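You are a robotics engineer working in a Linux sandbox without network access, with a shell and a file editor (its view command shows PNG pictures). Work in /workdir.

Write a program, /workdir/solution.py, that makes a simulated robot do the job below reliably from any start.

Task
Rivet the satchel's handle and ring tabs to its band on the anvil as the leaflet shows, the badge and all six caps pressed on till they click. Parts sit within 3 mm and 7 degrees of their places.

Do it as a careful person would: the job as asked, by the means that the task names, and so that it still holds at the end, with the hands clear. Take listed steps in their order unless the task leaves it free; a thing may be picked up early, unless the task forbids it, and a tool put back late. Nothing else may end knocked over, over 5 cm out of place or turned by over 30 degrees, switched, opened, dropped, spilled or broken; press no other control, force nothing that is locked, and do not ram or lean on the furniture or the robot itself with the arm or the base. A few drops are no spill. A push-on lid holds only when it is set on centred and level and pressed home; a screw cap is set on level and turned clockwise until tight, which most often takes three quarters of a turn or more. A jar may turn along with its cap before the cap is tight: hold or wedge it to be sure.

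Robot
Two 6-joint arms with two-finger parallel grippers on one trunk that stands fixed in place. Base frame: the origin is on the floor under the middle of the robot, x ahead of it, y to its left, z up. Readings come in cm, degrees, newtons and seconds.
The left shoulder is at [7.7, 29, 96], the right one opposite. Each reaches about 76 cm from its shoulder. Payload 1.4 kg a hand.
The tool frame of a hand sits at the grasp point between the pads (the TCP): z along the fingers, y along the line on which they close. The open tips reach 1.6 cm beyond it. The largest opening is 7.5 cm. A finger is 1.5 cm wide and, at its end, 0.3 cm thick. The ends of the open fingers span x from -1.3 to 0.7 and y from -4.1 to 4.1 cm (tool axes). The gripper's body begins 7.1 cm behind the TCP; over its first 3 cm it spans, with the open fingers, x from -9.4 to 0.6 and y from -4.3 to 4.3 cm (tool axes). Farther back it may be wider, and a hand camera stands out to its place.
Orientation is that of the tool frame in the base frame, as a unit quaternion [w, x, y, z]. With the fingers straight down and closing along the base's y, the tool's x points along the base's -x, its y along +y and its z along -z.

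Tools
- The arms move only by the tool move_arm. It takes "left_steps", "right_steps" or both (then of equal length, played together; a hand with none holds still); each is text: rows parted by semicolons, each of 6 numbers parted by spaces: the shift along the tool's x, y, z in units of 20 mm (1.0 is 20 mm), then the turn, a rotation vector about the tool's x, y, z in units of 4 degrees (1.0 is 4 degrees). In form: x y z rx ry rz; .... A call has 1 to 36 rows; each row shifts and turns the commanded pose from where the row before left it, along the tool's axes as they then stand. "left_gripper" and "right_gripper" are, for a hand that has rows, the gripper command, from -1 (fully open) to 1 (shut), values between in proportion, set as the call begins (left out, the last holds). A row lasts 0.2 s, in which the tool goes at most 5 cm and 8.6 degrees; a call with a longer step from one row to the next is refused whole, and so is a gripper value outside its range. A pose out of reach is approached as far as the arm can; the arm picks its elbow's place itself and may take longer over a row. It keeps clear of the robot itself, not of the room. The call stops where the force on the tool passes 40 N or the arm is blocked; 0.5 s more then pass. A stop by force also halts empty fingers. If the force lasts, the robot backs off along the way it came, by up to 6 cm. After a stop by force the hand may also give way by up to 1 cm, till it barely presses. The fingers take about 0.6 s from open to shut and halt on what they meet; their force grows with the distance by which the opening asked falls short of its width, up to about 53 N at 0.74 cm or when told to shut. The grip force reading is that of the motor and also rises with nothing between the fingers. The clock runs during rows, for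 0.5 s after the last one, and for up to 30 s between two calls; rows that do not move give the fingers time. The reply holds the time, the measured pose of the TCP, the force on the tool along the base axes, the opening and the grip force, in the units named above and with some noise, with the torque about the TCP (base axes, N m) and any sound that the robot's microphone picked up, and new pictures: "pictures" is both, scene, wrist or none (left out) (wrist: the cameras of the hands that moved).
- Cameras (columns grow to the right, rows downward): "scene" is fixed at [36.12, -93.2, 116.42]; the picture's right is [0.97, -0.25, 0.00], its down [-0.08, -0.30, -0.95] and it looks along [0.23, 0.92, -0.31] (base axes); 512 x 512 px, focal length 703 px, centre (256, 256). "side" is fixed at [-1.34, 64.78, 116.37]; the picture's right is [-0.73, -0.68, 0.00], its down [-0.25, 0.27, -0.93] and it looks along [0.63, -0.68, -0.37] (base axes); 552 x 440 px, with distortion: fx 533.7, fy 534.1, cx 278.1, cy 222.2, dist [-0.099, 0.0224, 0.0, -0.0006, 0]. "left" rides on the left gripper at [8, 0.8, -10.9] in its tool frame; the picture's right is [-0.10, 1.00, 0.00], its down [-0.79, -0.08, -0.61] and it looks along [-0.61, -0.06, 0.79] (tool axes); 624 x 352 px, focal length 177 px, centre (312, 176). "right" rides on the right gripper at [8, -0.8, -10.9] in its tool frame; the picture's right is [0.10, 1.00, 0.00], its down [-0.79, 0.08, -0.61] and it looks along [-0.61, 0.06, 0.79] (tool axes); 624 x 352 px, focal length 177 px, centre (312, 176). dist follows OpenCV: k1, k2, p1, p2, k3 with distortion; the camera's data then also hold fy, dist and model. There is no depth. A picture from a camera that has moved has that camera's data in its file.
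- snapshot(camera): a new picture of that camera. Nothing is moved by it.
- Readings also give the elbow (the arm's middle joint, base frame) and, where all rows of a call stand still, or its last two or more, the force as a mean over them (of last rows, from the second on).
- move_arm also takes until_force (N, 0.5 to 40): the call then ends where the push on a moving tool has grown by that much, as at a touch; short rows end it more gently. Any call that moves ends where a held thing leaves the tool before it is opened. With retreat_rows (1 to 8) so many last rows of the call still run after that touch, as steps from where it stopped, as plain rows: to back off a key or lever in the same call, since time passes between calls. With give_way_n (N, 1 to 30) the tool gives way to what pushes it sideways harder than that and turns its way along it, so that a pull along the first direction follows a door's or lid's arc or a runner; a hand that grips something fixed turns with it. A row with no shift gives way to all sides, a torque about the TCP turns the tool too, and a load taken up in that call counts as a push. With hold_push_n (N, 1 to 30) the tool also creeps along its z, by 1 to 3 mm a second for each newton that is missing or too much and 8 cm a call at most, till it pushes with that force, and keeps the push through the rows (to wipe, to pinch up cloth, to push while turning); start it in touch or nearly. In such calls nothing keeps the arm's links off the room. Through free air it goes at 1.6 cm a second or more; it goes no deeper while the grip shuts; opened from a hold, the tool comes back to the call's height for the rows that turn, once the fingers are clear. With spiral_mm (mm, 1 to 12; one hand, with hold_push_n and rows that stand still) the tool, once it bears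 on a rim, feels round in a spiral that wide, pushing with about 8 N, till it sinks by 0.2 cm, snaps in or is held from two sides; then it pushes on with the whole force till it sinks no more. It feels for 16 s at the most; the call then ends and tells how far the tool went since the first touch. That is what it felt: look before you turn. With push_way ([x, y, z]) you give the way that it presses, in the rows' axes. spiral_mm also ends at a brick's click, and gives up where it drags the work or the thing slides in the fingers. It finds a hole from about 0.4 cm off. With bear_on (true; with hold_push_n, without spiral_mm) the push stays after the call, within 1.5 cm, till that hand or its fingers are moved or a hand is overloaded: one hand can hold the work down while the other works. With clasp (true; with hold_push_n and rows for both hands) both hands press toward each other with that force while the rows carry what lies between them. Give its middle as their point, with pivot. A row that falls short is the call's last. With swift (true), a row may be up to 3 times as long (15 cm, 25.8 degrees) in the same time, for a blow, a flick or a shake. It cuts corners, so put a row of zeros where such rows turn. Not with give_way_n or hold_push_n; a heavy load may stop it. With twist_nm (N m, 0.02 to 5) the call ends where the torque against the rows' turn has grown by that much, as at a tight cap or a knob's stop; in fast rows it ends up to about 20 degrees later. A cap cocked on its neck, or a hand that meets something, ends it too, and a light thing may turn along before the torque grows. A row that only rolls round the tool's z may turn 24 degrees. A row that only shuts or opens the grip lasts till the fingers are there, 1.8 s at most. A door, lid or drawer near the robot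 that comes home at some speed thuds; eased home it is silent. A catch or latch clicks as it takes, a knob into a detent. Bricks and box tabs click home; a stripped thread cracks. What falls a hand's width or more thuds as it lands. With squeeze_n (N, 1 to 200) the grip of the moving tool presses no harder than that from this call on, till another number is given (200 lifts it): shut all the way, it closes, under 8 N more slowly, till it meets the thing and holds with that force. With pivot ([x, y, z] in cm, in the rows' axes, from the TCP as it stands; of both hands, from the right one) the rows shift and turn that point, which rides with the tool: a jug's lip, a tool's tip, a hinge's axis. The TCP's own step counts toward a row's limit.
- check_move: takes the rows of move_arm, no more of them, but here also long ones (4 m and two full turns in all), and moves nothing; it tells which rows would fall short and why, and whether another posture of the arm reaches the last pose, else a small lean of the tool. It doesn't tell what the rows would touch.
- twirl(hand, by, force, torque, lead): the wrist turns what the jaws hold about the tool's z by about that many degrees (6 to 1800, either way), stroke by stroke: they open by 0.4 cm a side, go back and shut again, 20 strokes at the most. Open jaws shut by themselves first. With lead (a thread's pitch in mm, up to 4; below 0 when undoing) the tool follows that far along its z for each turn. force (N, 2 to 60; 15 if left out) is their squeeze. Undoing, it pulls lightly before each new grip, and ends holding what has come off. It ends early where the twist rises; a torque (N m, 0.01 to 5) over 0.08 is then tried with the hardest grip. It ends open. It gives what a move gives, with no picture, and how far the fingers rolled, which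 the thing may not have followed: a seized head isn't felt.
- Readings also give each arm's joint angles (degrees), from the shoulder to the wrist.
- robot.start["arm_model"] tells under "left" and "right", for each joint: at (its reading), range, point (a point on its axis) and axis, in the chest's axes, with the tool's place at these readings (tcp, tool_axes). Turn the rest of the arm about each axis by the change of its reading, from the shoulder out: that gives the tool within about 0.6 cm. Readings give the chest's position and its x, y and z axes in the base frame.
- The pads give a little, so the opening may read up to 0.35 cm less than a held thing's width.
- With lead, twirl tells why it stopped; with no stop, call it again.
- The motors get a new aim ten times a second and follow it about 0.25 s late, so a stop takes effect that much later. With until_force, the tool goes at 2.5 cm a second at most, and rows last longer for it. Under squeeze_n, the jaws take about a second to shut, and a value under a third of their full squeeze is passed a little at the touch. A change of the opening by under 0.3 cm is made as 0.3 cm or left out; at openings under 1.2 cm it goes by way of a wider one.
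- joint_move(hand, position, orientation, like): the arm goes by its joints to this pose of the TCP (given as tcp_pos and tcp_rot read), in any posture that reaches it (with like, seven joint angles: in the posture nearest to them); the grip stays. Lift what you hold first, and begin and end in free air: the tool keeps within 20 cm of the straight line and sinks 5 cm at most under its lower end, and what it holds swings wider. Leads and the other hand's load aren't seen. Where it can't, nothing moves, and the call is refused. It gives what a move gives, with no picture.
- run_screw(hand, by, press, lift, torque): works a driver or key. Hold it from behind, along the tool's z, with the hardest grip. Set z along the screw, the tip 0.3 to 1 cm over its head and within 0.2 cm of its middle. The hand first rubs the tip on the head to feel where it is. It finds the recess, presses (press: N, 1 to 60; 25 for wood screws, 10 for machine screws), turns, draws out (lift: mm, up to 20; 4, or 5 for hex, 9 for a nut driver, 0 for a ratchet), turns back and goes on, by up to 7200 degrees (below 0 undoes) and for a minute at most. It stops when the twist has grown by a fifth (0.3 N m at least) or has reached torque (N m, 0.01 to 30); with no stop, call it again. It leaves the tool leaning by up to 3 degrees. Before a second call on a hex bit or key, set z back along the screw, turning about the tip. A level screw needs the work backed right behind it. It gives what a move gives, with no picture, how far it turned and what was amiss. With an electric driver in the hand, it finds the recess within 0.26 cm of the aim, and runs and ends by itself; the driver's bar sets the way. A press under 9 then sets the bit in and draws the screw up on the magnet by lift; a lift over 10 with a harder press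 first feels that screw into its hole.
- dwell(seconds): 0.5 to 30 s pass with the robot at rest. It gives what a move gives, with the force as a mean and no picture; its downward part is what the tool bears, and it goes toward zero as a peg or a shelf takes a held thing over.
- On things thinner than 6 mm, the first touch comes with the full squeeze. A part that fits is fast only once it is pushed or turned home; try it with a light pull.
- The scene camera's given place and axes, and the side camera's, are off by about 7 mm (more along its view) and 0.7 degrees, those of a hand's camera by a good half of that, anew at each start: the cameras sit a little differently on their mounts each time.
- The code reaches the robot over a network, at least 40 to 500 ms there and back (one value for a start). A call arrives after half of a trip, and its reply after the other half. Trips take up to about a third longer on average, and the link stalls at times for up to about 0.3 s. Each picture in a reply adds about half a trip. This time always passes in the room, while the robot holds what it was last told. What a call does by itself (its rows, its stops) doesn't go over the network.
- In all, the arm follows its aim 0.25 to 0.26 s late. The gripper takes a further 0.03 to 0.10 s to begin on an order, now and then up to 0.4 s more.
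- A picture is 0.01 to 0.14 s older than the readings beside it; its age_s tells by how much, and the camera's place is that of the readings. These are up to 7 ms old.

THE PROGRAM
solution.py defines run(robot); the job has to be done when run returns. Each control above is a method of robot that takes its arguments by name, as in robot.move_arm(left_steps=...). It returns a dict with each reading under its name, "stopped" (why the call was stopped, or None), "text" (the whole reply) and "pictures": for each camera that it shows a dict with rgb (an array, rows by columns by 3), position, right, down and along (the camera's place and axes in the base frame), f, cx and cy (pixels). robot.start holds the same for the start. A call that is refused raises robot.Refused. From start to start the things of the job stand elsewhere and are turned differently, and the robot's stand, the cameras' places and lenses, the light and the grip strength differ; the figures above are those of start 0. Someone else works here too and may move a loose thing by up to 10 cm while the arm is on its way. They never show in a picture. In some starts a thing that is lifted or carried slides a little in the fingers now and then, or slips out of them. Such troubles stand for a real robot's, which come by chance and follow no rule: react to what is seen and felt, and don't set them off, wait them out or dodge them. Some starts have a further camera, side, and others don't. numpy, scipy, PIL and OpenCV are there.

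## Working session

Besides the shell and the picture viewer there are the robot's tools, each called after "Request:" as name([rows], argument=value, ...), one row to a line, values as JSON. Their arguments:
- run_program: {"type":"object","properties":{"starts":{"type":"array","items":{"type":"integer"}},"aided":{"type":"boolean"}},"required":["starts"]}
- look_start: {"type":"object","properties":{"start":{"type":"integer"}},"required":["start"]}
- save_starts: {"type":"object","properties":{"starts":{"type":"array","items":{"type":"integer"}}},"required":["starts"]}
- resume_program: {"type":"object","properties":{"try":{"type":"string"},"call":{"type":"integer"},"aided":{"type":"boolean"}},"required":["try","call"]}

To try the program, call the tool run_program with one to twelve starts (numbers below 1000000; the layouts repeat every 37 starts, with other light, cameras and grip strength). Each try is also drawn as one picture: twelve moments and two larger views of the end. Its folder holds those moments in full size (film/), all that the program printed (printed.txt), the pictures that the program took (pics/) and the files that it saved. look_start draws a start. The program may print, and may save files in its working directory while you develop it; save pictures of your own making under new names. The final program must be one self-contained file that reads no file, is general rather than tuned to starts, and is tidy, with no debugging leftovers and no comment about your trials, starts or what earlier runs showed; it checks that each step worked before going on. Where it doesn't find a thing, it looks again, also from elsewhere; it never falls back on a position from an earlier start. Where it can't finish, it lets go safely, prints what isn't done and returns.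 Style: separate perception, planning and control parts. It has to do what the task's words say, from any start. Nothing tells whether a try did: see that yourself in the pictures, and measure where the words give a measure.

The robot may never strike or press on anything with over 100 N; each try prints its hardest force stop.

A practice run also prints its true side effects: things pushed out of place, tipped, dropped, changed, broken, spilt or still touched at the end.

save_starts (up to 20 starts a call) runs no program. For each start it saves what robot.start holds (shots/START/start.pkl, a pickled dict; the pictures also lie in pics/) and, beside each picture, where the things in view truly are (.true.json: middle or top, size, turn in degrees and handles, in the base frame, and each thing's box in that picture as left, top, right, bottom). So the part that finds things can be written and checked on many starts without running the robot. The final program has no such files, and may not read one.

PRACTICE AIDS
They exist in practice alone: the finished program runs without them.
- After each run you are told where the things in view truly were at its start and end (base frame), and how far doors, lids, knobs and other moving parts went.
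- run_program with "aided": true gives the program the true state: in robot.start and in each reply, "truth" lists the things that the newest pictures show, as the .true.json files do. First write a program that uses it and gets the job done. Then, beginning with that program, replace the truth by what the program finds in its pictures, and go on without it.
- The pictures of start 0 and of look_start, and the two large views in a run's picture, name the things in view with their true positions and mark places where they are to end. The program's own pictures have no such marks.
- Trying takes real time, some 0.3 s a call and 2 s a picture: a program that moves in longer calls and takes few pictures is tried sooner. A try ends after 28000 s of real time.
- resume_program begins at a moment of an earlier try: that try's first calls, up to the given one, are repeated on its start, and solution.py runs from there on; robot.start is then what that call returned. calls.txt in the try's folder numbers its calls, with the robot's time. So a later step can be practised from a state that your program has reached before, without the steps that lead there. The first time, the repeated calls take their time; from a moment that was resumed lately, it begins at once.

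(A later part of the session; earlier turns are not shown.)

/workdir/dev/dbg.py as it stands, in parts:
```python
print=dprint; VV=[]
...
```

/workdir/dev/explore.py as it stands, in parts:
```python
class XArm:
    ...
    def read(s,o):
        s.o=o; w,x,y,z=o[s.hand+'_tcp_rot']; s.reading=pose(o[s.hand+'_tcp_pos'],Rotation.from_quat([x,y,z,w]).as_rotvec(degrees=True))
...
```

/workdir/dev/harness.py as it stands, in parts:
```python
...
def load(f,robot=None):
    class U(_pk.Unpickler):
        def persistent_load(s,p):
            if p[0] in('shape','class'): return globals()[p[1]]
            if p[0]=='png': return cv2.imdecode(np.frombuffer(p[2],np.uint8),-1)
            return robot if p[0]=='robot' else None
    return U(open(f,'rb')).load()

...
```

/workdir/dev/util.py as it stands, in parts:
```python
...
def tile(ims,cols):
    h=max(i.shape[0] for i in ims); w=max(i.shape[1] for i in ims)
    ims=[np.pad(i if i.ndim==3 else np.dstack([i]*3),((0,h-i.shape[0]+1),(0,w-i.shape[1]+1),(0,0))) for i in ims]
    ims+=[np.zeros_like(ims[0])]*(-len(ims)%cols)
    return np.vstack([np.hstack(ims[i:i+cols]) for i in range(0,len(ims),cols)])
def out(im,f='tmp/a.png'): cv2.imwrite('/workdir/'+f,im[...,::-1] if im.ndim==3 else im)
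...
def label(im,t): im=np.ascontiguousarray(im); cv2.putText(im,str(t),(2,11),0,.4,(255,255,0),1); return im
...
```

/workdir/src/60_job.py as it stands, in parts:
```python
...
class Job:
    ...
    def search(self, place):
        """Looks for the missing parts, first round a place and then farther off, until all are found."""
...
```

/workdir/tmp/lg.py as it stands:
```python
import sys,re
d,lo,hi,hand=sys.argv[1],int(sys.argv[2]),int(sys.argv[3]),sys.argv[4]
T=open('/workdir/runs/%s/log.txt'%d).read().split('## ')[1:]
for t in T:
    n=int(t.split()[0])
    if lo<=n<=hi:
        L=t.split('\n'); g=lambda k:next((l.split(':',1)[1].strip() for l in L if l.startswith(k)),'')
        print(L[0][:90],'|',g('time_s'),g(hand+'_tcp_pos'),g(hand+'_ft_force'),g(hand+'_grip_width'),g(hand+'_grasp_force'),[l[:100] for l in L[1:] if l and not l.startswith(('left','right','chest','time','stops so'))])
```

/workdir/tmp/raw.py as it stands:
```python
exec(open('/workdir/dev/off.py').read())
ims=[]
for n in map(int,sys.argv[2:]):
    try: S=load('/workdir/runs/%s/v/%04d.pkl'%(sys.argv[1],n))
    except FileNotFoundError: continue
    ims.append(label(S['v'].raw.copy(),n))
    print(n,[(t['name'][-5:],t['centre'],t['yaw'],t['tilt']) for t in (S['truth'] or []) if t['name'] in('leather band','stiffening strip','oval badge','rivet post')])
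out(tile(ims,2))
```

```bash
cd /workdir && n=$(grep -n "PLAN badge" runs/050_start60/dev.txt | head -1 | cut -d: -f1); sed -n "$n,$((n+45))p" runs/050_start60/dev.txt | cut -c1-220; python3 tmp/lg.py 050_start60 356 384 left | cut -c1-220
```

```text
PLAN badge at 0.0 cm from  badge [26.7  4.7 75.4]->[42.2  3.3 77.2] right cost 0.4 tilt 20->20 az 69->90 at [0.5 0.  0.5]
 seen [-0.03  0.06 -0.   -0.   -0.    0.75] [0.92] None
  belies 26 0.92
 at grasp err [-0.07 -0.08 -0.05  0.01  0.    0.07] [0.04 0.18 0.68]
 shut w 1.69 of 1.76 []
  in hand [-0.02 -0.04  0.01  0.03  0.    0.09] w 1.69 None
  belies 23 1.00
  in hand [1.0] [ 0.01  0.   -0.    0.01  0.6   0.01] w 1.69 None
  in hand [1.0] [ 0.01  0.   -0.    0.01  0.66  0.01] w 1.69 None
  in hand [1.0] [ 0.01  0.   -0.    0.    0.65 -0.  ] w 1.69 None
   dab [-0.13 -0.03 -0.17] seen [-0.07 -0.05 -0.13 -0.06  0.17  0.04] h 77.29 [0.8 1.  3.2]
   levelled [ 0.01 -0.13  0.1 ] None
  in hand [1.0] [ 0.04 -0.   -0.    0.    1.11 -0.01] w 1.69 None
   dab [ 0.18  0.09 -0.01] seen [ 0.23  0.04  0.02 -0.65 -0.23 -0.19] h 77.44 [1.2 0.3 2.8]
    tried [ 0.23  0.08 -0.01]
  in hand [1.0] [ 0.03  0.   -0.01  0.    1.14 -0.01] w 1.69 None
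   dab [-0.04  0.07 -0.16] seen [-0.03  0.09 -0.13  0.09 -0.03 -0.08] h 77.28 [1.  0.7 3. ]
  DABS badge right [ 0.    0.07 -0.14] 2
 RESULT badge at 0.0 cm from  q 0.31 [-0.1  -0.17  0.72 15.93 13.44 18.86] None call 380
TROUBLE a badge is not where it should be call 380
  cand badge 1.4 []
  cand badge 0 [(array([ 45., -15.]), 0.36)]
  cand badge 3.2 [(array([43.,  5.]), 1.03), (array([40., -2.]), 0.61), (array([39., -1.]), 0.51)]
  cand badge 1.4 []
  cand badge 0 [(array([ 45., -15.]), 0.36)]
  cand badge 3.2 [(array([43.,  5.]), 0.96), (array([38., -2.]), 0.35), (array([39., -2.]), 0.75)]
  cand badge 1.4 []
  cand badge 0 [(array([ 22., -26.]), 1.22), (array([ 21., -29.]), 1.19)]
  cand badge 3.2 [(array([44.,  6.]), 0.86), (array([38., -2.]), 0.34), (array([39., -1.]), 0.46)]
  cand badge 1.4 []
  cand badge 0 []
  cand badge 3.2 [(array([43.,  5.]), 0.8), (array([38., -2.]), 0.34), (array([39., -1.]), 0.46)]
  cand badge 1.4 []
  cand badge 0 []
  cand badge 3.2 [(array([44.,  5.]), 0.79), (array([40., -2.]), 0.49), (array([38., -2.]), 0.46)]
  cand badge 1.4 []
  cand badge 0 [(array([ 25., -17.]), 0.47)]
  cand badge 3.2 [(array([43.,  5.]), 0.75), (array([40., -2.]), 0.48), (array([38., -2.]), 0.44)]
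  cand badge 1.4 []
  cand badge 0 []
  cand badge 3.2 [(array([44.,  6.]), 0.73), (array([40., -2.]), 0.47), (array([38., -2.]), 0.44)]
  cand badge 1.4 []
  cand badge 0 []
  cand badge 3.2 [(array([43.,  5.]), 0.73), (array([40., -2.]), 0.47), (array([38., -2.]), 0.44)]
  cand badge 1.4 []
  cand badge 0 []
356 move_arm {}  | 1196.2 [23.63, 43.02, 97.73] [-0.2, -0.6, 0.5] 4.84 0.2 []
357 check_move {}  |      ['every row is in reach']
358 move_arm {'right_gripper': 0.15733333333333333, 'pictures': 'wrist'}  | 1202.6 [23.63, 43.02, 97.74] [0.1, 0.1, -0.8] 4.84 0.0 []
359 move_arm {}  | 1205.0 [23.62, 43.02, 97.74] [1.0, -0.2, 0.3] 4.84 0.1 []
360 move_arm {'pictures': 'wrist'}  | 1206.5 [23.62, 43.02, 97.74] [0.9, 0.8, 0.0] 4.84 0.0 []
361 move_arm {}  | 1208.6 [23.62, 43.02, 97.74] [0.2, 0.1, 0.1] 4.84 0.1 []
362 move_arm {}  | 1210.2 [23.62, 43.02, 97.74] [1.0, 0.4, -0.2] 4.84 0.0 []
363 move_arm {'squeeze_n': 30, 'right_gripper': 1.0, 'pictures': 'wrist'}  | 1213.1 [23.62, 43.02, 97.74] [0.3, 0.4, -0.6] 4.84 0.0 []
364 move_arm {}  | 1216.0 [23.61, 43.02, 97.74] [0.9, -1.2, 0.0] 4.84 0.0 []
365 move_arm {'pictures': 'wrist'}  | 1219.6 [23.61, 43.02, 97.74] [0.1, -0.1, -0.1] 4.84 0.0 []
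366 move_arm {}  | 1222.0 [23.61, 43.02, 97.74] [-0.6, 0.2, 0.1] 4.84 0.0 []
367 move_arm {}  | 1223.4 [23.61, 43.02, 97.74] [0.6, -0.3, 0.3] 4.84 0.1 []
368 move_arm {'pictures': 'wrist'}  | 1224.8 [23.61, 43.02, 97.74] [0.6, 0.5, 0.0] 4.84 0.2 []
369 move_arm {}  | 1226.8 [23.61, 43.03, 97.74] [0.4, -0.2, -1.2] 4.84 0.1 []
370 move_arm {'pictures': 'wrist'}  | 1230.6 [23.61, 43.03, 97.75] [-0.2, -0.6, 0.4] 4.84 0.0 []
371 move_arm {'pictures': 'wrist'}  | 1235.7 [23.6, 43.03, 97.75] [0.4, 0.4, -0.4] 4.84 0.1 []
372 move_arm {'pictures': 'wrist'}  | 1240.4 [23.6, 43.03, 97.75] [-0.7, 0.7, -0.9] 4.84 0.0 []
373 move_arm {'right_gripper': 0.30933333333333335}  | 1242.5 [23.61, 43.02, 97.74] [0.7, 0.1, -0.6] 4.84 0.0 ['stopped in row 5 (right hand): the force on the tool passed its limit at 40 N (the readings are from']
374 move_arm {}  | 1245.1 [23.61, 43.02, 97.74] [0.9, 0.2, 0.4] 4.84 0.0 []
375 check_move {}  |      ['every row is in reach']
376 move_arm {'right_gripper': -0.33333333333333326, 'pictures': 'wrist'}  | 1250.1 [23.61, 43.02, 97.74] [0.6, 0.8, -0.8] 4.84 0.1 []
377 check_move {}  |      ['every row is in reach']
378 move_arm {'right_gripper': -0.33333333333333326, 'pictures': 'wrist'}  | 1256.1 [23.61, 43.02, 97.74] [-0.1, -0.1, 1.2] 4.84 0.0 []
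379 check_move {}  |      ['every row is in reach']
380 move_arm {'right_gripper': -0.33333333333333326, 'pictures': 'wrist'}  | 1264.2 [23.61, 43.02, 97.74] [-0.6, 0.3, 0.8] 4.84 0.0 []
381 move_arm {}  | 1267.4 [23.6, 43.03, 97.74] [0.2, -0.5, 0.5] 4.84 0.0 []
382 check_move {}  |      ['every row is in reach']
383 move_arm {'right_gripper': -0.33333333333333326, 'pictures': 'wrist'}  | 1272.4 [23.6, 43.03, 97.74] [-0.5, -0.1, -0.3] 4.84 0.1 []
384 check_move {}  |      ['every row is in reach']
```

```bash
cd /workdir && awk '/^## 372 /,/^## 375 /' runs/050_start60/log.txt | grep -v "^left\|^chest" | cut -c1-420; echo ------; awk '/^## 862 /,/^## 865 /' runs/050_start61/log.txt | grep -v "^left\|^chest" | cut -c1-420; python3 tmp/raw.py 050_start60 372 376 378 380
```

```text
## 372 move_arm {'pictures': 'wrist'} 
time_s: 1240.4
right_tcp_pos: [41.98, 3.68, 78.95]
right_tcp_rot: [0.127, -0.658, 0.727, 0.15]
right_ft_force: [1.7, -0.2, 3.3]
right_mean force: [1.0, 0.69, 3.05]
right_ft_torque: [-0.04, 0.04, 0.0]
right_grip_width: 1.69
right_grasp_force: 26.3
right_joint angles: [40.5, 52.0, 0.0, 72.9, 40.5, 72.4, -41.6]
right_elbow: [23.28, -15.2, 112.29]
right joints allow a turn about the tool's z of: [160.0, -70.0]
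## 373 move_arm {'right_gripper': 0.30933333333333335} 
time_s: 1242.5
right_tcp_pos: [42.63, 4.05, 79.69]
right_tcp_rot: [0.143, -0.659, 0.724, 0.149]
right_ft_force: [-0.1, -0.9, 0.1]
right_mean force: [1.87, -0.05, 11.62]
right_ft_torque: [0.02, -0.04, -0.01]
right_grip_width: 2.58
right_grasp_force: 0.0
right_joint angles: [40.4, 51.4, 0.0, 72.5, 39.7, 72.5, -41.8]
right_elbow: [23.2, -15.29, 112.52]
right joints allow a turn about the tool's z of: [160.0, -70.0]
stops so far: 1, the hardest at 40 N
stopped in row 5 (right hand): the force on the tool passed its limit at 40 N (the readings are from after the stop); the commanded pose is now the measured one
## 374 move_arm {} 
time_s: 1245.1
right_tcp_pos: [42.1, 3.57, 81.56]
right_tcp_rot: [0.124, -0.658, 0.727, 0.149]
right_ft_force: [0.9, 0.9, -0.5]
right_mean force: [0.02, 0.19, -0.56]
right_ft_torque: [-0.01, -0.02, 0.01]
right_grip_width: 2.58
right_grasp_force: 0.1
right_joint angles: [40.4, 50.2, 0.0, 70.0, 45.6, 72.5, -41.8]
right_elbow: [22.99, -15.59, 112.9]
right joints allow a turn about the tool's z of: [160.0, -70.0]
stops so far: 1, the hardest at 40 N
## 375 check_move {} 
------
## 862 move_arm {} 
time_s: 2624.5
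right_tcp_pos: [37.79, -4.56, 78.87]
right_tcp_rot: [-0.028, 0.782, -0.622, -0.023]
right_ft_force: [-1.1, 0.5, -0.5]
right_mean force: [-0.49, -0.2, 0.21]
right_ft_torque: [0.01, -0.01, -0.01]
right_grip_width: 2.93
right_grasp_force: 26.9
right_joint angles: [42.7, 42.0, 0.0, 91.4, 43.7, 86.9, -60.2]
right_elbow: [20.41, -16.7, 115.6]
right joints allow a turn about the tool's z of: [180.0, -50.0]
## 863 move_arm {'squeeze_n': 200, 'right_gripper': -0.17333333333333334} 
time_s: 2626.8
right_tcp_pos: [38.81, -4.23, 79.87]
right_tcp_rot: [-0.051, 0.781, -0.622, -0.013]
right_ft_force: [-0.1, 0.2, 0.7]
right_mean force: [0.54, 0.74, 2.1]
right_ft_torque: [0.01, -0.05, -0.03]
right_grip_width: 4.41
right_grasp_force: 0.1
right_joint angles: [42.4, 40.7, 0.0, 91.2, 42.6, 87.6, -60.4]
right_elbow: [20.2, -17.0, 116.02]
right joints allow a turn about the tool's z of: [190.0, -50.0]
heard: pop, thud
stops so far: 1, the hardest at 40 N
stopped in row 4 (right hand): the force on the tool passed its limit at 40 N (the readings are from after the stop); the commanded pose is now the measured one
## 864 move_arm {} 
time_s: 2629.4
right_tcp_pos: [38.06, -4.77, 81.51]
right_tcp_rot: [-0.027, 0.784, -0.62, -0.019]
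right_ft_force: [0.3, -0.5, 0.5]
right_mean force: [0.01, 0.23, -0.82]
right_ft_torque: [-0.03, -0.02, 0.01]
right_grip_width: 4.41
right_grasp_force: 0.0
right_joint angles: [42.5, 39.5, 0.0, 89.1, 48.7, 87.4, -60.7]
right_elbow: [19.8, -17.3, 116.4]
right joints allow a turn about the tool's z of: [190.0, -50.0]
stops so far: 1, the hardest at 40 N
## 865 check_move {} 
372 [('strip', [42.4, 3.8, 76.7], -90.0, 0), (' band', [42.4, 3.9, 76.9], -90.0, 0), (' post', [42.4, 11.4, 77.2], -34.0, 0), (' post', [42.4, 16.0, 77.2], -167.0, 0), (' post', [42.4, -5.7, 77.2], 146.0, 0), (' post', [42.4, -8.2, 77.2], -101.0, 0), (' post', [42.4, -3.6, 77.2], 168.0, 0), (' post', [42.4, 13.5, 77.2], 53.0, 0)]
376 [('strip', [42.6, 4.0, 76.7], -90.0, 0), (' band', [42.6, 4.1, 76.9], -90.0, 0), (' post', [42.6, 11.5, 77.2], -45.0, 0), (' post', [42.6, 16.1, 77.2], -171.0, 0), (' post', [42.5, -5.6, 77.2], 137.0, 0), (' post', [42.5, -8.1, 77.2], -106.0, 0), (' post', [42.6, -3.5, 77.2], 166.0, 0), (' post', [42.6, 13.6, 77.2], 46.0, 0)]
378 [('strip', [42.6, 4.0, 76.7], -90.0, 0), (' band', [42.6, 4.1, 76.9], -90.0, 0), (' post', [42.6, 11.5, 77.2], -45.0, 0), (' post', [42.6, 16.1, 77.2], -171.0, 0), (' post', [42.5, -5.6, 77.2], 137.0, 0), (' post', [42.5, -8.1, 77.2], -106.0, 0), (' post', [42.6, -3.5, 77.2], 166.0, 0), (' post', [42.6, 13.6, 77.2], 46.0, 0)]
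380 [('strip', [42.6, 4.0, 76.7], -90.0, 0), (' band', [42.6, 4.1, 76.9], -90.0, 0), (' post', [42.6, 11.5, 77.2], -45.0, 0), (' post', [42.6, 16.1, 77.2], -171.0, 0), (' post', [42.5, -5.6, 77.2], 137.0, 0), (' post', [42.5, -8.1, 77.2], -106.0, 0), (' post', [42.6, -3.5, 77.2], 166.0, 0), (' post', [42.6, 13.6, 77.2], 46.0, 0)]
```

View /workdir/tmp/a.png

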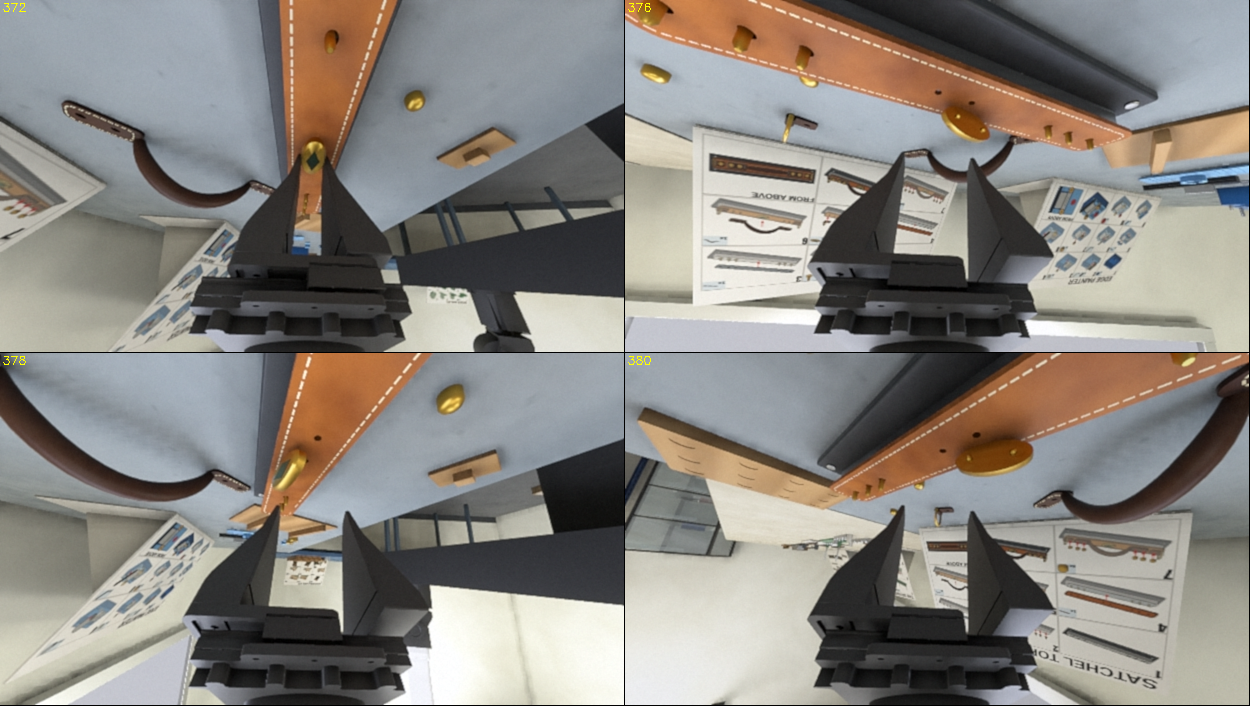

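```bash
cd /workdir && cat > tmp/stops.py <<'E'
import glob,re,sys,numpy as np
tot=0; opens=0
for d in sorted(sum([glob.glob('runs/%s_start*'%g) for g in sys.argv[1:]],[])):
    try: T=open(d+'/log.txt').read().split('## ')[1:]
    except: continue
    prev={}
    for i,t in enumerate(T):
        head=t.split('\n')[0]; tot+=1
        m=re.search(r'passed its limit at (\d+)',t)
        w={h:float(x) for h,x in re.findall(r'(\w+)_grip_width: (\S+)',t)}
        g={h:float(x) for h,x in re.findall(r'(\w+)_grasp_force: (\S+)',t)}
        for h in w:
            if h in prev and prev[h][1]>10 and g[h]<3 and w[h]>prev[h][0]: opens+=1
        if m or 'pop' in t or 'thud' in t:
            h=re.search(r'\((\w+) hand\)',t); h=h.group(1) if h else list(w)[0]
            row=re.search(r'stopped in row (\d+)',t)
            print(d[5:],head[:90],h,'row',row and row.group(1),m and m.group(1),'w',prev.get(h),'->',w.get(h),re.findall(r'heard.*',t),re.findall(h+r'_tcp_pos: (.*)',t))
        for h in w: prev[h]=(w[h],g[h])
print(tot,opens)
E
python3 tmp/stops.py 040 041 042 043 044 045 046 047 048 049 050 | cut -c1-230
```

```text
040_start0 402 move_arm {'pictures': 'wrist'}  right row 11 40 w (1.67, 25.8) -> 1.67 [] ['[52.23, -1.54, 79.78]']
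040_start1 375 move_arm {}  left row 2 40 w (1.68, 28.3) -> 1.68 [] ['[42.49, 7.7, 79.4]']
040_start13 354 move_arm {}  left row 14 40 w (1.67, 55.4) -> 1.67 [] ['[41.92, 4.24, 78.95]']
040_start13 364 move_arm {'pictures': 'wrist'}  left row 10 40 w (1.67, 54.4) -> 1.67 [] ['[42.95, 4.77, 80.09]']
040_start16 294 move_arm {}  right row 3 40 w (2.16, 0.2) -> 2.24 [] ['[34.88, 1.27, 77.76]']
040_start5 400 move_arm {}  left row 12 40 w (3.81, 56.5) -> 3.81 [] ['[55.13, 5.42, 78.13]']
040_start5 439 move_arm {}  left row 14 41 w (3.81, 56.0) -> 3.81 [] ['[54.89, 5.69, 77.97]']
042_start16 421 move_arm {'pictures': 'wrist'}  left row 15 40 w (1.68, 25.5) -> 1.68 [] ['[37.56, 3.01, 79.77]']
042_start2 522 move_arm {'pictures': 'wrist'}  left row 2 40 w (1.67, 26.8) -> 1.67 [] ['[47.07, 7.15, 80.43]']
042_start5 365 move_arm {'pictures': 'wrist'}  left row 20 44 w (3.83, 28.6) -> 3.83 [] ['[57.55, 3.41, 80.26]']
045_start10 303 move_arm {}  right row 1 40 w (2.58, 0.0) -> 2.58 [] ['[42.42, -5.86, 78.88]']
045_start3 315 move_arm {'pictures': 'wrist'}  left row 12 40 w (1.68, 29.5) -> 1.68 [] ['[48.28, 7.63, 79.85]']
045_start3 327 move_arm {'pictures': 'wrist'}  left row 2 40 w (1.68, 29.3) -> 1.68 [] ['[48.8, 7.64, 80.56]']
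046_start42 391 move_arm {'left_gripper': -0.33333333333333326, 'pictures': 'wrist'}  left row 21 43 w (4.95, 0.0) -> 4.95 [] ['[53.51, 18.31, 77.02]']
046_start42 394 move_arm {'left_gripper': -0.33333333333333326, 'pictures': 'wrist'}  left row 14 45 w (4.95, 0.0) -> 4.95 [] ['[55.22, 17.77, 78.64]']
046_start42 456 move_arm {'left_gripper': -0.33333333333333326, 'pictures': 'wrist'}  left row 18 40 w (4.95, 0.1) -> 4.95 [] ['[48.39, 14.01, 75.86]']
046_start48 505 move_arm {}  left row 3 40 w (1.68, 27.8) -> 1.68 [] ['[46.73, 4.66, 79.34]']
046_start62 493 move_arm {'right_gripper': 0.31199999999999994}  right row 4 40 w (1.68, 27.4) -> 2.58 [] ['[58.22, -2.37, 80.64]']
046_start65 450 move_arm {'pictures': 'wrist'}  right row 3 40 w (1.66, 28.0) -> 1.66 [] ['[51.65, -1.59, 79.72]']
046_start65 453 move_arm {'pictures': 'wrist'}  right row 2 40 w (1.66, 28.5) -> 1.66 [] ['[52.98, -1.44, 80.87]']
050_start60 373 move_arm {'right_gripper': 0.30933333333333335}  right row 5 40 w (1.69, 26.3) -> 2.58 [] ['[42.63, 4.05, 79.69]']
050_start61 863 move_arm {'squeeze_n': 200, 'right_gripper': -0.17333333333333334}  right row 4 40 w (2.93, 26.9) -> 4.41 ['heard: pop, thud'] ['[38.81, -4.23, 79.87]']
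49429 947
```

```bash
cd /workdir && grep -H "^LOST" runs/0[345]*/dev.txt | cut -c1-250; echo; grep -h "^ shut w" runs/0[45]*/dev.txt | awk '{print $5}' | sort | uniq -c; grep -h "^PLAN" runs/0[45]*/dev.txt | awk '{print $2}' | sort | uniq -c; ls -d runs/0[45]* | wc -l
```

```text
runs/037_start4/dev.txt:LOST cap 0.0 [ 33.94 -10.08  88.3 ] [] T [37.4, -11.5, 74.5] y109 t0
runs/037_start8/dev.txt:LOST post 0.0 [23.97 18.59 78.5 ] ['stopped in row 8 (left hand): the held thing left the tool; the commanded pose is now the measured one'] T [24.8, 18.2, 74.8] y165 t0
runs/040_start2/dev.txt:LOST strip 0.0 [51.67 26.44 85.53] [] T [52.3, 30.2, 76.3] y-21 t5
runs/040_start4/dev.txt:LOST badge 0.51 [46.88 -8.04 81.29] [] None
runs/045_start3/dev.txt:LOST cap 0.0 [38.32 15.51 81.4 ] [] T [39.6, 15.0, 74.5] y-179 t0
runs/045_start6/dev.txt:LOST band 0.0 [40.8  35.72 85.49] [] T [39.5, 38.0, 76.2] y-12 t0
runs/045_start6/dev.txt:LOST cap 0.0 [56.3  -9.82 86.03] [] None
runs/045_start9/dev.txt:LOST cap 0.0 [54.62 12.76 88.13] [] T [47.6, 16.5, 78.0] y-41 t0
runs/046_start42/dev.txt:LOST strip 0.0 [55.52 27.3  80.77] [] T [61.9, 21.9, 76.1] y-56 t0
runs/046_start68/dev.txt:LOST post 0.0 [45.67 14.2  85.98] [] T [46.6, 13.8, 74.8] y88 t0
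runs/046_start68/dev.txt:LOST post 0.0 [48.11 15.58 85.57] [] T [49.0, 15.4, 74.8] y62 t0
runs/049_start85/dev.txt:LOST post 0.0 [ 51.02 -10.79  81.72] [] T [51.9, -15.9, 74.4] y-110 t105

     66 0.34
    403 0.36
     54 1.12
    161 1.14
     46 1.72
     90 1.76
     62 2.78
     12 3.00
      9 3.92
     52 4.06
    114 badge
     48 band
    148 cap
      6 devturn
     33 handle
    414 post
     70 ring
     53 strip
      4 swivel
64
```

```bash
cd /workdir && grep -n "PLAN cap\|SNAPHELD\|   press\|TROUBLE\|DABS cap\|RELAY" runs/050_start61/dev.txt | cut -c1-210 | tail -90
```

```text
24:RELAY cap [35.5 -5.  74.8]->[29.6 -5.2 74. ] left cost 1.4 tilt 35->35 az 15->-90 at [0.3 0.1 0.5] tilt 0 -> 0
198:   press 20 [ 0.   -0.03  0.01] [-0.89  0.78  3.27] []
199:   press 25 [-0.   -0.02  0.01] [-0.89  1.04  3.42] []
201:   press 29 [-0.04  0.   -0.1 ] [-0.7   0.8   0.99] ['heard: snap']
220:RELAY ring tab [21.2 19.  74. ]->[29.6  2.8 74. ] left cost 3.7 tilt 20->20 az 3->-105 at [1.6 0.  0.6] tilt 0 -> 0
271:PLAN cap at 12.1 cm from t cap [29.6 -5.2 74.1]->[37.7 20.9 77.6] left cost 0.7 tilt 10->10 az -120->-90 at [-0.2 -0.3  0.3]
282:  DABS cap left [ 0.13  0.1  -0.26] 1
283:   press 20 [-0.02  0.01  0.01] [-1.34  0.14  2.51] []
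284:   press 25 [-0.03 -0.02  0.02] [-0.53  0.53  2.9 ] []
285:   press 29 [ 0.01 -0.    0.  ] [-0.7  -0.11  2.35] []
286:   press 33 [-0.    0.08 -0.03] [0.09 0.08 2.02] []
287:   press 36 [-0.13  0.09 -0.38] [ 0.35 -0.08  1.48] []
288:   press 39 [-0.33  0.15 -0.39] [0.18 0.06 0.29] []
289:  SNAPHELD cap False 39 tilt 10 r 33 w 1.1 [-0.33  0.15 -0.39  0.15  0.62 -0.23]
290:TROUBLE the cap does not snap on call 513
294:PLAN cap at 12.1 cm from t cap [29.7 -5.4 74.1]->[37.7 20.9 77.6] left cost 0.9 tilt 5->5 az 45->-75 at [0.1 0.1 0.2]
309:  DABS cap left [ 0.   -0.03 -0.59] 3
310:   press 20 [ 0.02  0.03 -0.03] [ 0.45 -0.47  2.22] []
312:   press 25 [ 0.03 -0.03 -0.14] [ 0.88 -0.64  2.27] ['heard: snap']
313:  SNAPHELD cap True 25 tilt 5 r 33 w 1.1 [ 0.03 -0.03 -0.14  0.02 -0.16 -0.11]
316:PLAN cap at -12.1 cm from  cap [45.5 -5.8 74. ]->[37.6 -3.3 77.6] right cost 1.8 tilt 5->5 az 120->90 at [-0.2  0.3  0.2]
320:TROUBLE a cap is not where it should be call 566
325:PLAN cap at -12.1 cm from  cap [ 42.2 -14.   74. ]->[37.6 -3.3 77.6] right cost 0.8 tilt 10->10 az 30->105 at [0.3 0.2 0.3]
338:  DABS cap right [-0.04  0.   -0.39] 2
340:   press 20 [-0.04 -0.07 -0.08] [0.72 0.16 3.6 ] ['heard: snap']
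341:  SNAPHELD cap True 20 tilt 10 r 41 w 1.1 [-0.04 -0.07 -0.08  0.06  0.09 -0.08]
344:PLAN cap at -9.6 cm from t cap [32.  15.3 74. ]->[37.6 -0.8 77.6] left cost 0.6 tilt 15->15 az -120->-135 at [-0.2 -0.3  0.3]
355:  DABS cap left [ 0.06  0.06 -0.38] 1
357:   press 20 [ 0.01 -0.02 -0.12] [-0.54  0.81  2.21] ['heard: snap']
358:  SNAPHELD cap True 20 tilt 15 r 44 w 1.1 [ 0.01 -0.02 -0.12  0.38  0.06  0.22]
361:PLAN cap at -7.5 cm from t cap [25.2 -0.6 74.2]->[37.6  1.3 77.6] left cost 0.9 tilt 5->5 az -60->-120 at [ 0.2 -0.3  0.2]
384:  DABS cap left [-0.01  0.01 -0.41] 7
385:   press 20 [-0.01  0.03  0.01] [-0.26 -0.09  1.43] []
387:   press 25 [ 0.02  0.09 -0.13] [ 0.39 -0.36  2.4 ] ['heard: snap']
388:  SNAPHELD cap True 25 tilt 5 r 43 w 1.1 [ 0.02  0.09 -0.13  0.05 -0.11 -0.05]
391:PLAN cap at 7.5 cm from th cap [21.  -1.1 74. ]->[37.7 16.3 77.6] left cost 1.6 tilt 20->20 az -30->75 at [0.  0.  0.3]
402:  DABS cap left [ 0.1   0.04 -0.28] 1
403:   press 20 [-0.1  -0.1  -0.02] [-0.79  0.1   2.03] []
404:   press 25 [-0.17 -0.1  -0.03] [-1.09  0.32  1.49] []
405:   press 29 [-0.14 -0.11 -0.07] [-0.08  0.74  2.26] []
406:   press 33 [-0.23 -0.03 -0.27] [0.58 0.08 0.14] []
407:   press 36 [-0.24  0.07 -0.41] [ 0.23  0.2  -0.13] []
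408:   press 39 [-0.3   0.04 -0.43] [0.18 0.33 0.37] []
409:  SNAPHELD cap False 39 tilt 20 r 35 w 1.1 [-0.3   0.04 -0.43  0.05  0.42 -0.41]
410:TROUBLE the cap does not snap on call 682
414:PLAN cap at 7.5 cm from th cap [56.2  0.9 74. ]->[37.7 16.3 77.6] right cost 1.7 tilt 40->40 az -0->75 at [0.3 0.  0.6]
425:  DABS cap right [ 0.02  0.07 -0.45] 1
427:   press 20 [-0.12  0.02 -0.14] [-0.35 -0.58  2.15] ['heard: snap']
428:  SNAPHELD cap True 20 tilt 41 r 56 w 1.1 [-0.12  0.02 -0.14 -0.1   0.51  0.15]
431:PLAN cap at 9.6 cm from th cap [21. -1. 74.]->[37.7 18.4 77.6] left cost 1.9 tilt 20->20 az -30->-0 at [0.  0.  0.3]
442:  DABS cap left [-0.01 -0.01 -0.28] 1
443:   press 20 [-0.08  0.01 -0.01] [0.12 0.06 1.78] []
444:   press 25 [-0.11  0.   -0.  ] [ 0.15 -0.31  1.13] []
445:   press 29 [-0.19 -0.05 -0.03] [1.08 0.13 2.47] []
446:   press 33 [-0.25 -0.08 -0.36] [-0.74  0.2   0.94] []
447:   press 36 [-0.33 -0.05 -0.39] [ 1.51 -0.37  1.29] []
448:  SNAPHELD cap False 36 tilt 20 r 34 w 1.1 [-0.33 -0.05 -0.39  0.02  0.69  0.04]
449:TROUBLE the cap does not snap on call 748
453:PLAN cap at 9.6 cm from th cap [21.5 -1.2 74. ]->[37.7 18.4 77.6] left cost 2.4 tilt 10->10 az 0->-90 at [0.1 0.  0.2]
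464:  DABS cap left [ 0.06 -0.02 -0.58] 1
465:   press 20 [ 0.05  0.04 -0.05] [-0.2   0.33  1.23] []
467:   press 25 [ 0.03  0.   -0.15] [ 0.44 -0.67  0.93] ['heard: snap']
468:  SNAPHELD cap True 25 tilt 10 r 34 w 1.1 [ 0.03  0.   -0.15  0.01  0.   -0.15]
```

```bash
cd /workdir && cat > tmp/caps.py <<'E'
import glob,re,sys,numpy as np
vec=lambda l,k=1:np.array(l.split('[')[k].split(']')[0].split(),float)
R=[]
for d in sorted(sum([glob.glob('runs/%s_start*'%g) for g in sys.argv[1:]],[])):
    try: L=open(d+'/dev.txt').read().split('\n')
    except: continue
    z=[]
    for l in L:
        s=l.strip()
        if s.startswith('PLAN'): z=[]
        if s.startswith('dab '): z.append(vec(l,2)[2])
        if s.startswith('SNAPHELD cap'): R.append((z[-1],s.split()[2],d[5:],np.round(z[:-1],2),s.split()[5]))
for r in sorted(R,key=lambda r:-r[0])[:34]: print(*r)
print(np.percentile([r[0] for r in R if r[1]=='True'],[1,5,25,50,75,95,99]),len(R))
M=np.concatenate([r[3] for r in R if r[1]=='True']); print(np.percentile(M,[1,5,25,50,75,95,99]),len(M))
E
python3 tmp/caps.py 045 046 047 048 049 050 | cut -c1-200
```

```text
-0.2 False 045_start13 [] 0
-0.2 False 048_start59 [-0.01 -0.01 -0.16 -0.07 -0.14 -0.1  -0.11 -0.21 -0.05 -0.14 -0.07 -0.07
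 -0.21 -0.07 -0.12 -0.16 -0.06 -0.17 -0.05 -0.06 -0.22 -0.08 -0.17 -0.19
 -0.  ] 41
-0.21 False 048_start59 [] 21
-0.26 False 050_start61 [] 10
-0.27 True 046_start37 [-0.] 45
-0.27 True 049_start76 [] 10
-0.28 False 050_start61 [] 20
-0.28 False 050_start61 [] 20
-0.3 True 045_start13 [ 0.   -0.01] 31
-0.31 True 045_start6 [] 5
-0.31 True 048_start56 [ 0.03 -0.01 -0.1  -0.11 -0.14 -0.16 -0.14 -0.16 -0.18] 35
-0.32 True 047_start81 [-0.02 -0.06 -0.05 -0.07] 30
-0.32 True 050_start64 [0.03 0.05 0.02 0.03 0.02] 6
-0.35 True 045_start13 [-0.01] 5
-0.35 True 048_start57 [-0.04 -0.08 -0.06 -0.06] 31
-0.36 True 045_start9 [-0.05] 36
-0.36 True 048_start56 [-0.06] 30
-0.37 True 046_start37 [] 45
-0.37 True 048_start55 [] 6
-0.38 True 049_start123 [] 20
-0.38 True 050_start61 [] 15
-0.39 True 045_start13 [] 10
-0.39 True 045_start9 [] 0
-0.39 True 045_start9 [-0.06] 48
-0.39 True 048_start54 [] 25
-0.39 True 048_start56 [-0.04 -0.03] 25
-0.39 True 050_start61 [-0.02] 10
-0.4 True 048_start55 [] 21
-0.4 True 048_start56 [] 25
-0.4 True 049_start85 [-0.01 -0.03 -0.04 -0.06] 46
-0.4 True 050_start64 [] 47
-0.41 True 048_start55 [-0.06 -0.05 -0.05 -0.09 -0.05 -0.07 -0.05 -0.06 -0.12 -0.13 -0.11 -0.13
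 -0.13 -0.09 -0.11 -0.08 -0.06 -0.05] 20
-0.41 True 049_start123 [] 15
-0.41 True 050_start61 [-0.06 -0.07 -0.04 -0.04 -0.07 -0.06] 5
[-0.59   -0.5765 -0.51   -0.455  -0.41   -0.32   -0.2721] 115
[-0.25   -0.24   -0.1525 -0.09   -0.05    0.001   0.03  ] 120
```

```bash
cd /workdir && ls runs/045_start10/v | awk -F. '$1>298 && $1<345' | tr '\n' ' '; ls runs/046_start62/v | awk -F. '$1>488 && $1<520' | tr '\n' ' '; ls runs/046_start48/v | awk -F. '$1>500 && $1<540' | tr '\n' ' '; grep -h "PLAN handle\|RELAY handle" runs/04[4-9]*/dev.txt runs/05*/dev.txt | sed 's/.*\] \(left\|right\) cost/\1/' | sort -k4 -n | tail -12; cat tmp/raw.py
```

```text
0300.pkl 0301.pkl 0306.pkl 0308.pkl 0310.pkl 0313.pkl 0316.pkl 0318.pkl 0320.pkl 0323.pkl 0325.pkl 0327.pkl 0330.pkl 0334.pkl 0336.pkl 0339.pkl 0341.pkl 0343.pkl 0489.pkl 0491.pkl 0492.pkl 0496.pkl 0499.pkl 0502.pkl 0505.pkl 0508.pkl 0511.pkl 0514.pkl 0516.pkl 0501.pkl 0502.pkl 0503.pkl 0506.pkl 0508.pkl 0509.pkl 0510.pkl 0511.pkl 0512.pkl 0517.pkl 0519.pkl 0522.pkl 0525.pkl 0527.pkl 0530.pkl 0532.pkl 0534.pkl 0536.pkl 0538.pkl left 1.0 tilt 31->31 az -73->-90 at [-0.4 -0.1  3.7]
left 1.9 tilt 33->33 az -89->-90 at [-0.4 -0.3  3.7]
right 1.7 tilt 33->33 az 84->90 at [ 0.4 -0.3  3.7]
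right 1.2 tilt 36->36 az 39->45 at [ 0.5 -0.1  3.7]
right 2.0 tilt 37->37 az 100->90 at [ 0.4 -0.3  3.7]
left 3.1 tilt 38->38 az -93->-90 at [-0.4 -0.4  3.8]
left 2.4 tilt 41->41 az -81->-90 at [-0.5 -0.3  3.8]
left 3.3 tilt 41->41 az -86->-90 at [-0.4 -0.4  3.8]
left 6.0 tilt 47->47 az -108->-90 at [-0.2 -0.6  3.8]
right 4.4 tilt 48->48 az 84->90 at [ 0.6 -0.3  3.9]
right 4.5 tilt 48->48 az 83->90 at [ 0.6 -0.3  3.9]
right 6.4 tilt 56->56 az 73->90 at [ 0.6 -0.4  4. ]
exec(open('/workdir/dev/off.py').read())
ims=[]
for n in map(int,sys.argv[2:]):
    try: S=load('/workdir/runs/%s/v/%04d.pkl'%(sys.argv[1],n))
    except FileNotFoundError: continue
    ims.append(label(S['v'].raw.copy(),n))
    print(n,[(t['name'][-5:],t['centre'],t['yaw'],t['tilt']) for t in (S['truth'] or []) if t['name'] in('leather band','stiffening strip','oval badge','rivet post')])
out(tile(ims,2))
```

```bash
cd /workdir && cat > tmp/b2.py <<'E'
exec(open('/workdir/dev/off.py').read())
ims=[]
for a in sys.argv[1:]:
    r,n=a.split(':'); S=load('/workdir/runs/%s/v/%04d.pkl'%(r,int(n))); ims.append(label(S['v'].raw.copy(),a))
out(tile(ims,2))
E
python3 tmp/b2.py 045_start10:301 045_start10:306 046_start62:492 046_start62:496 046_start62:499 046_start48:517
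```

```text
(no output)
```

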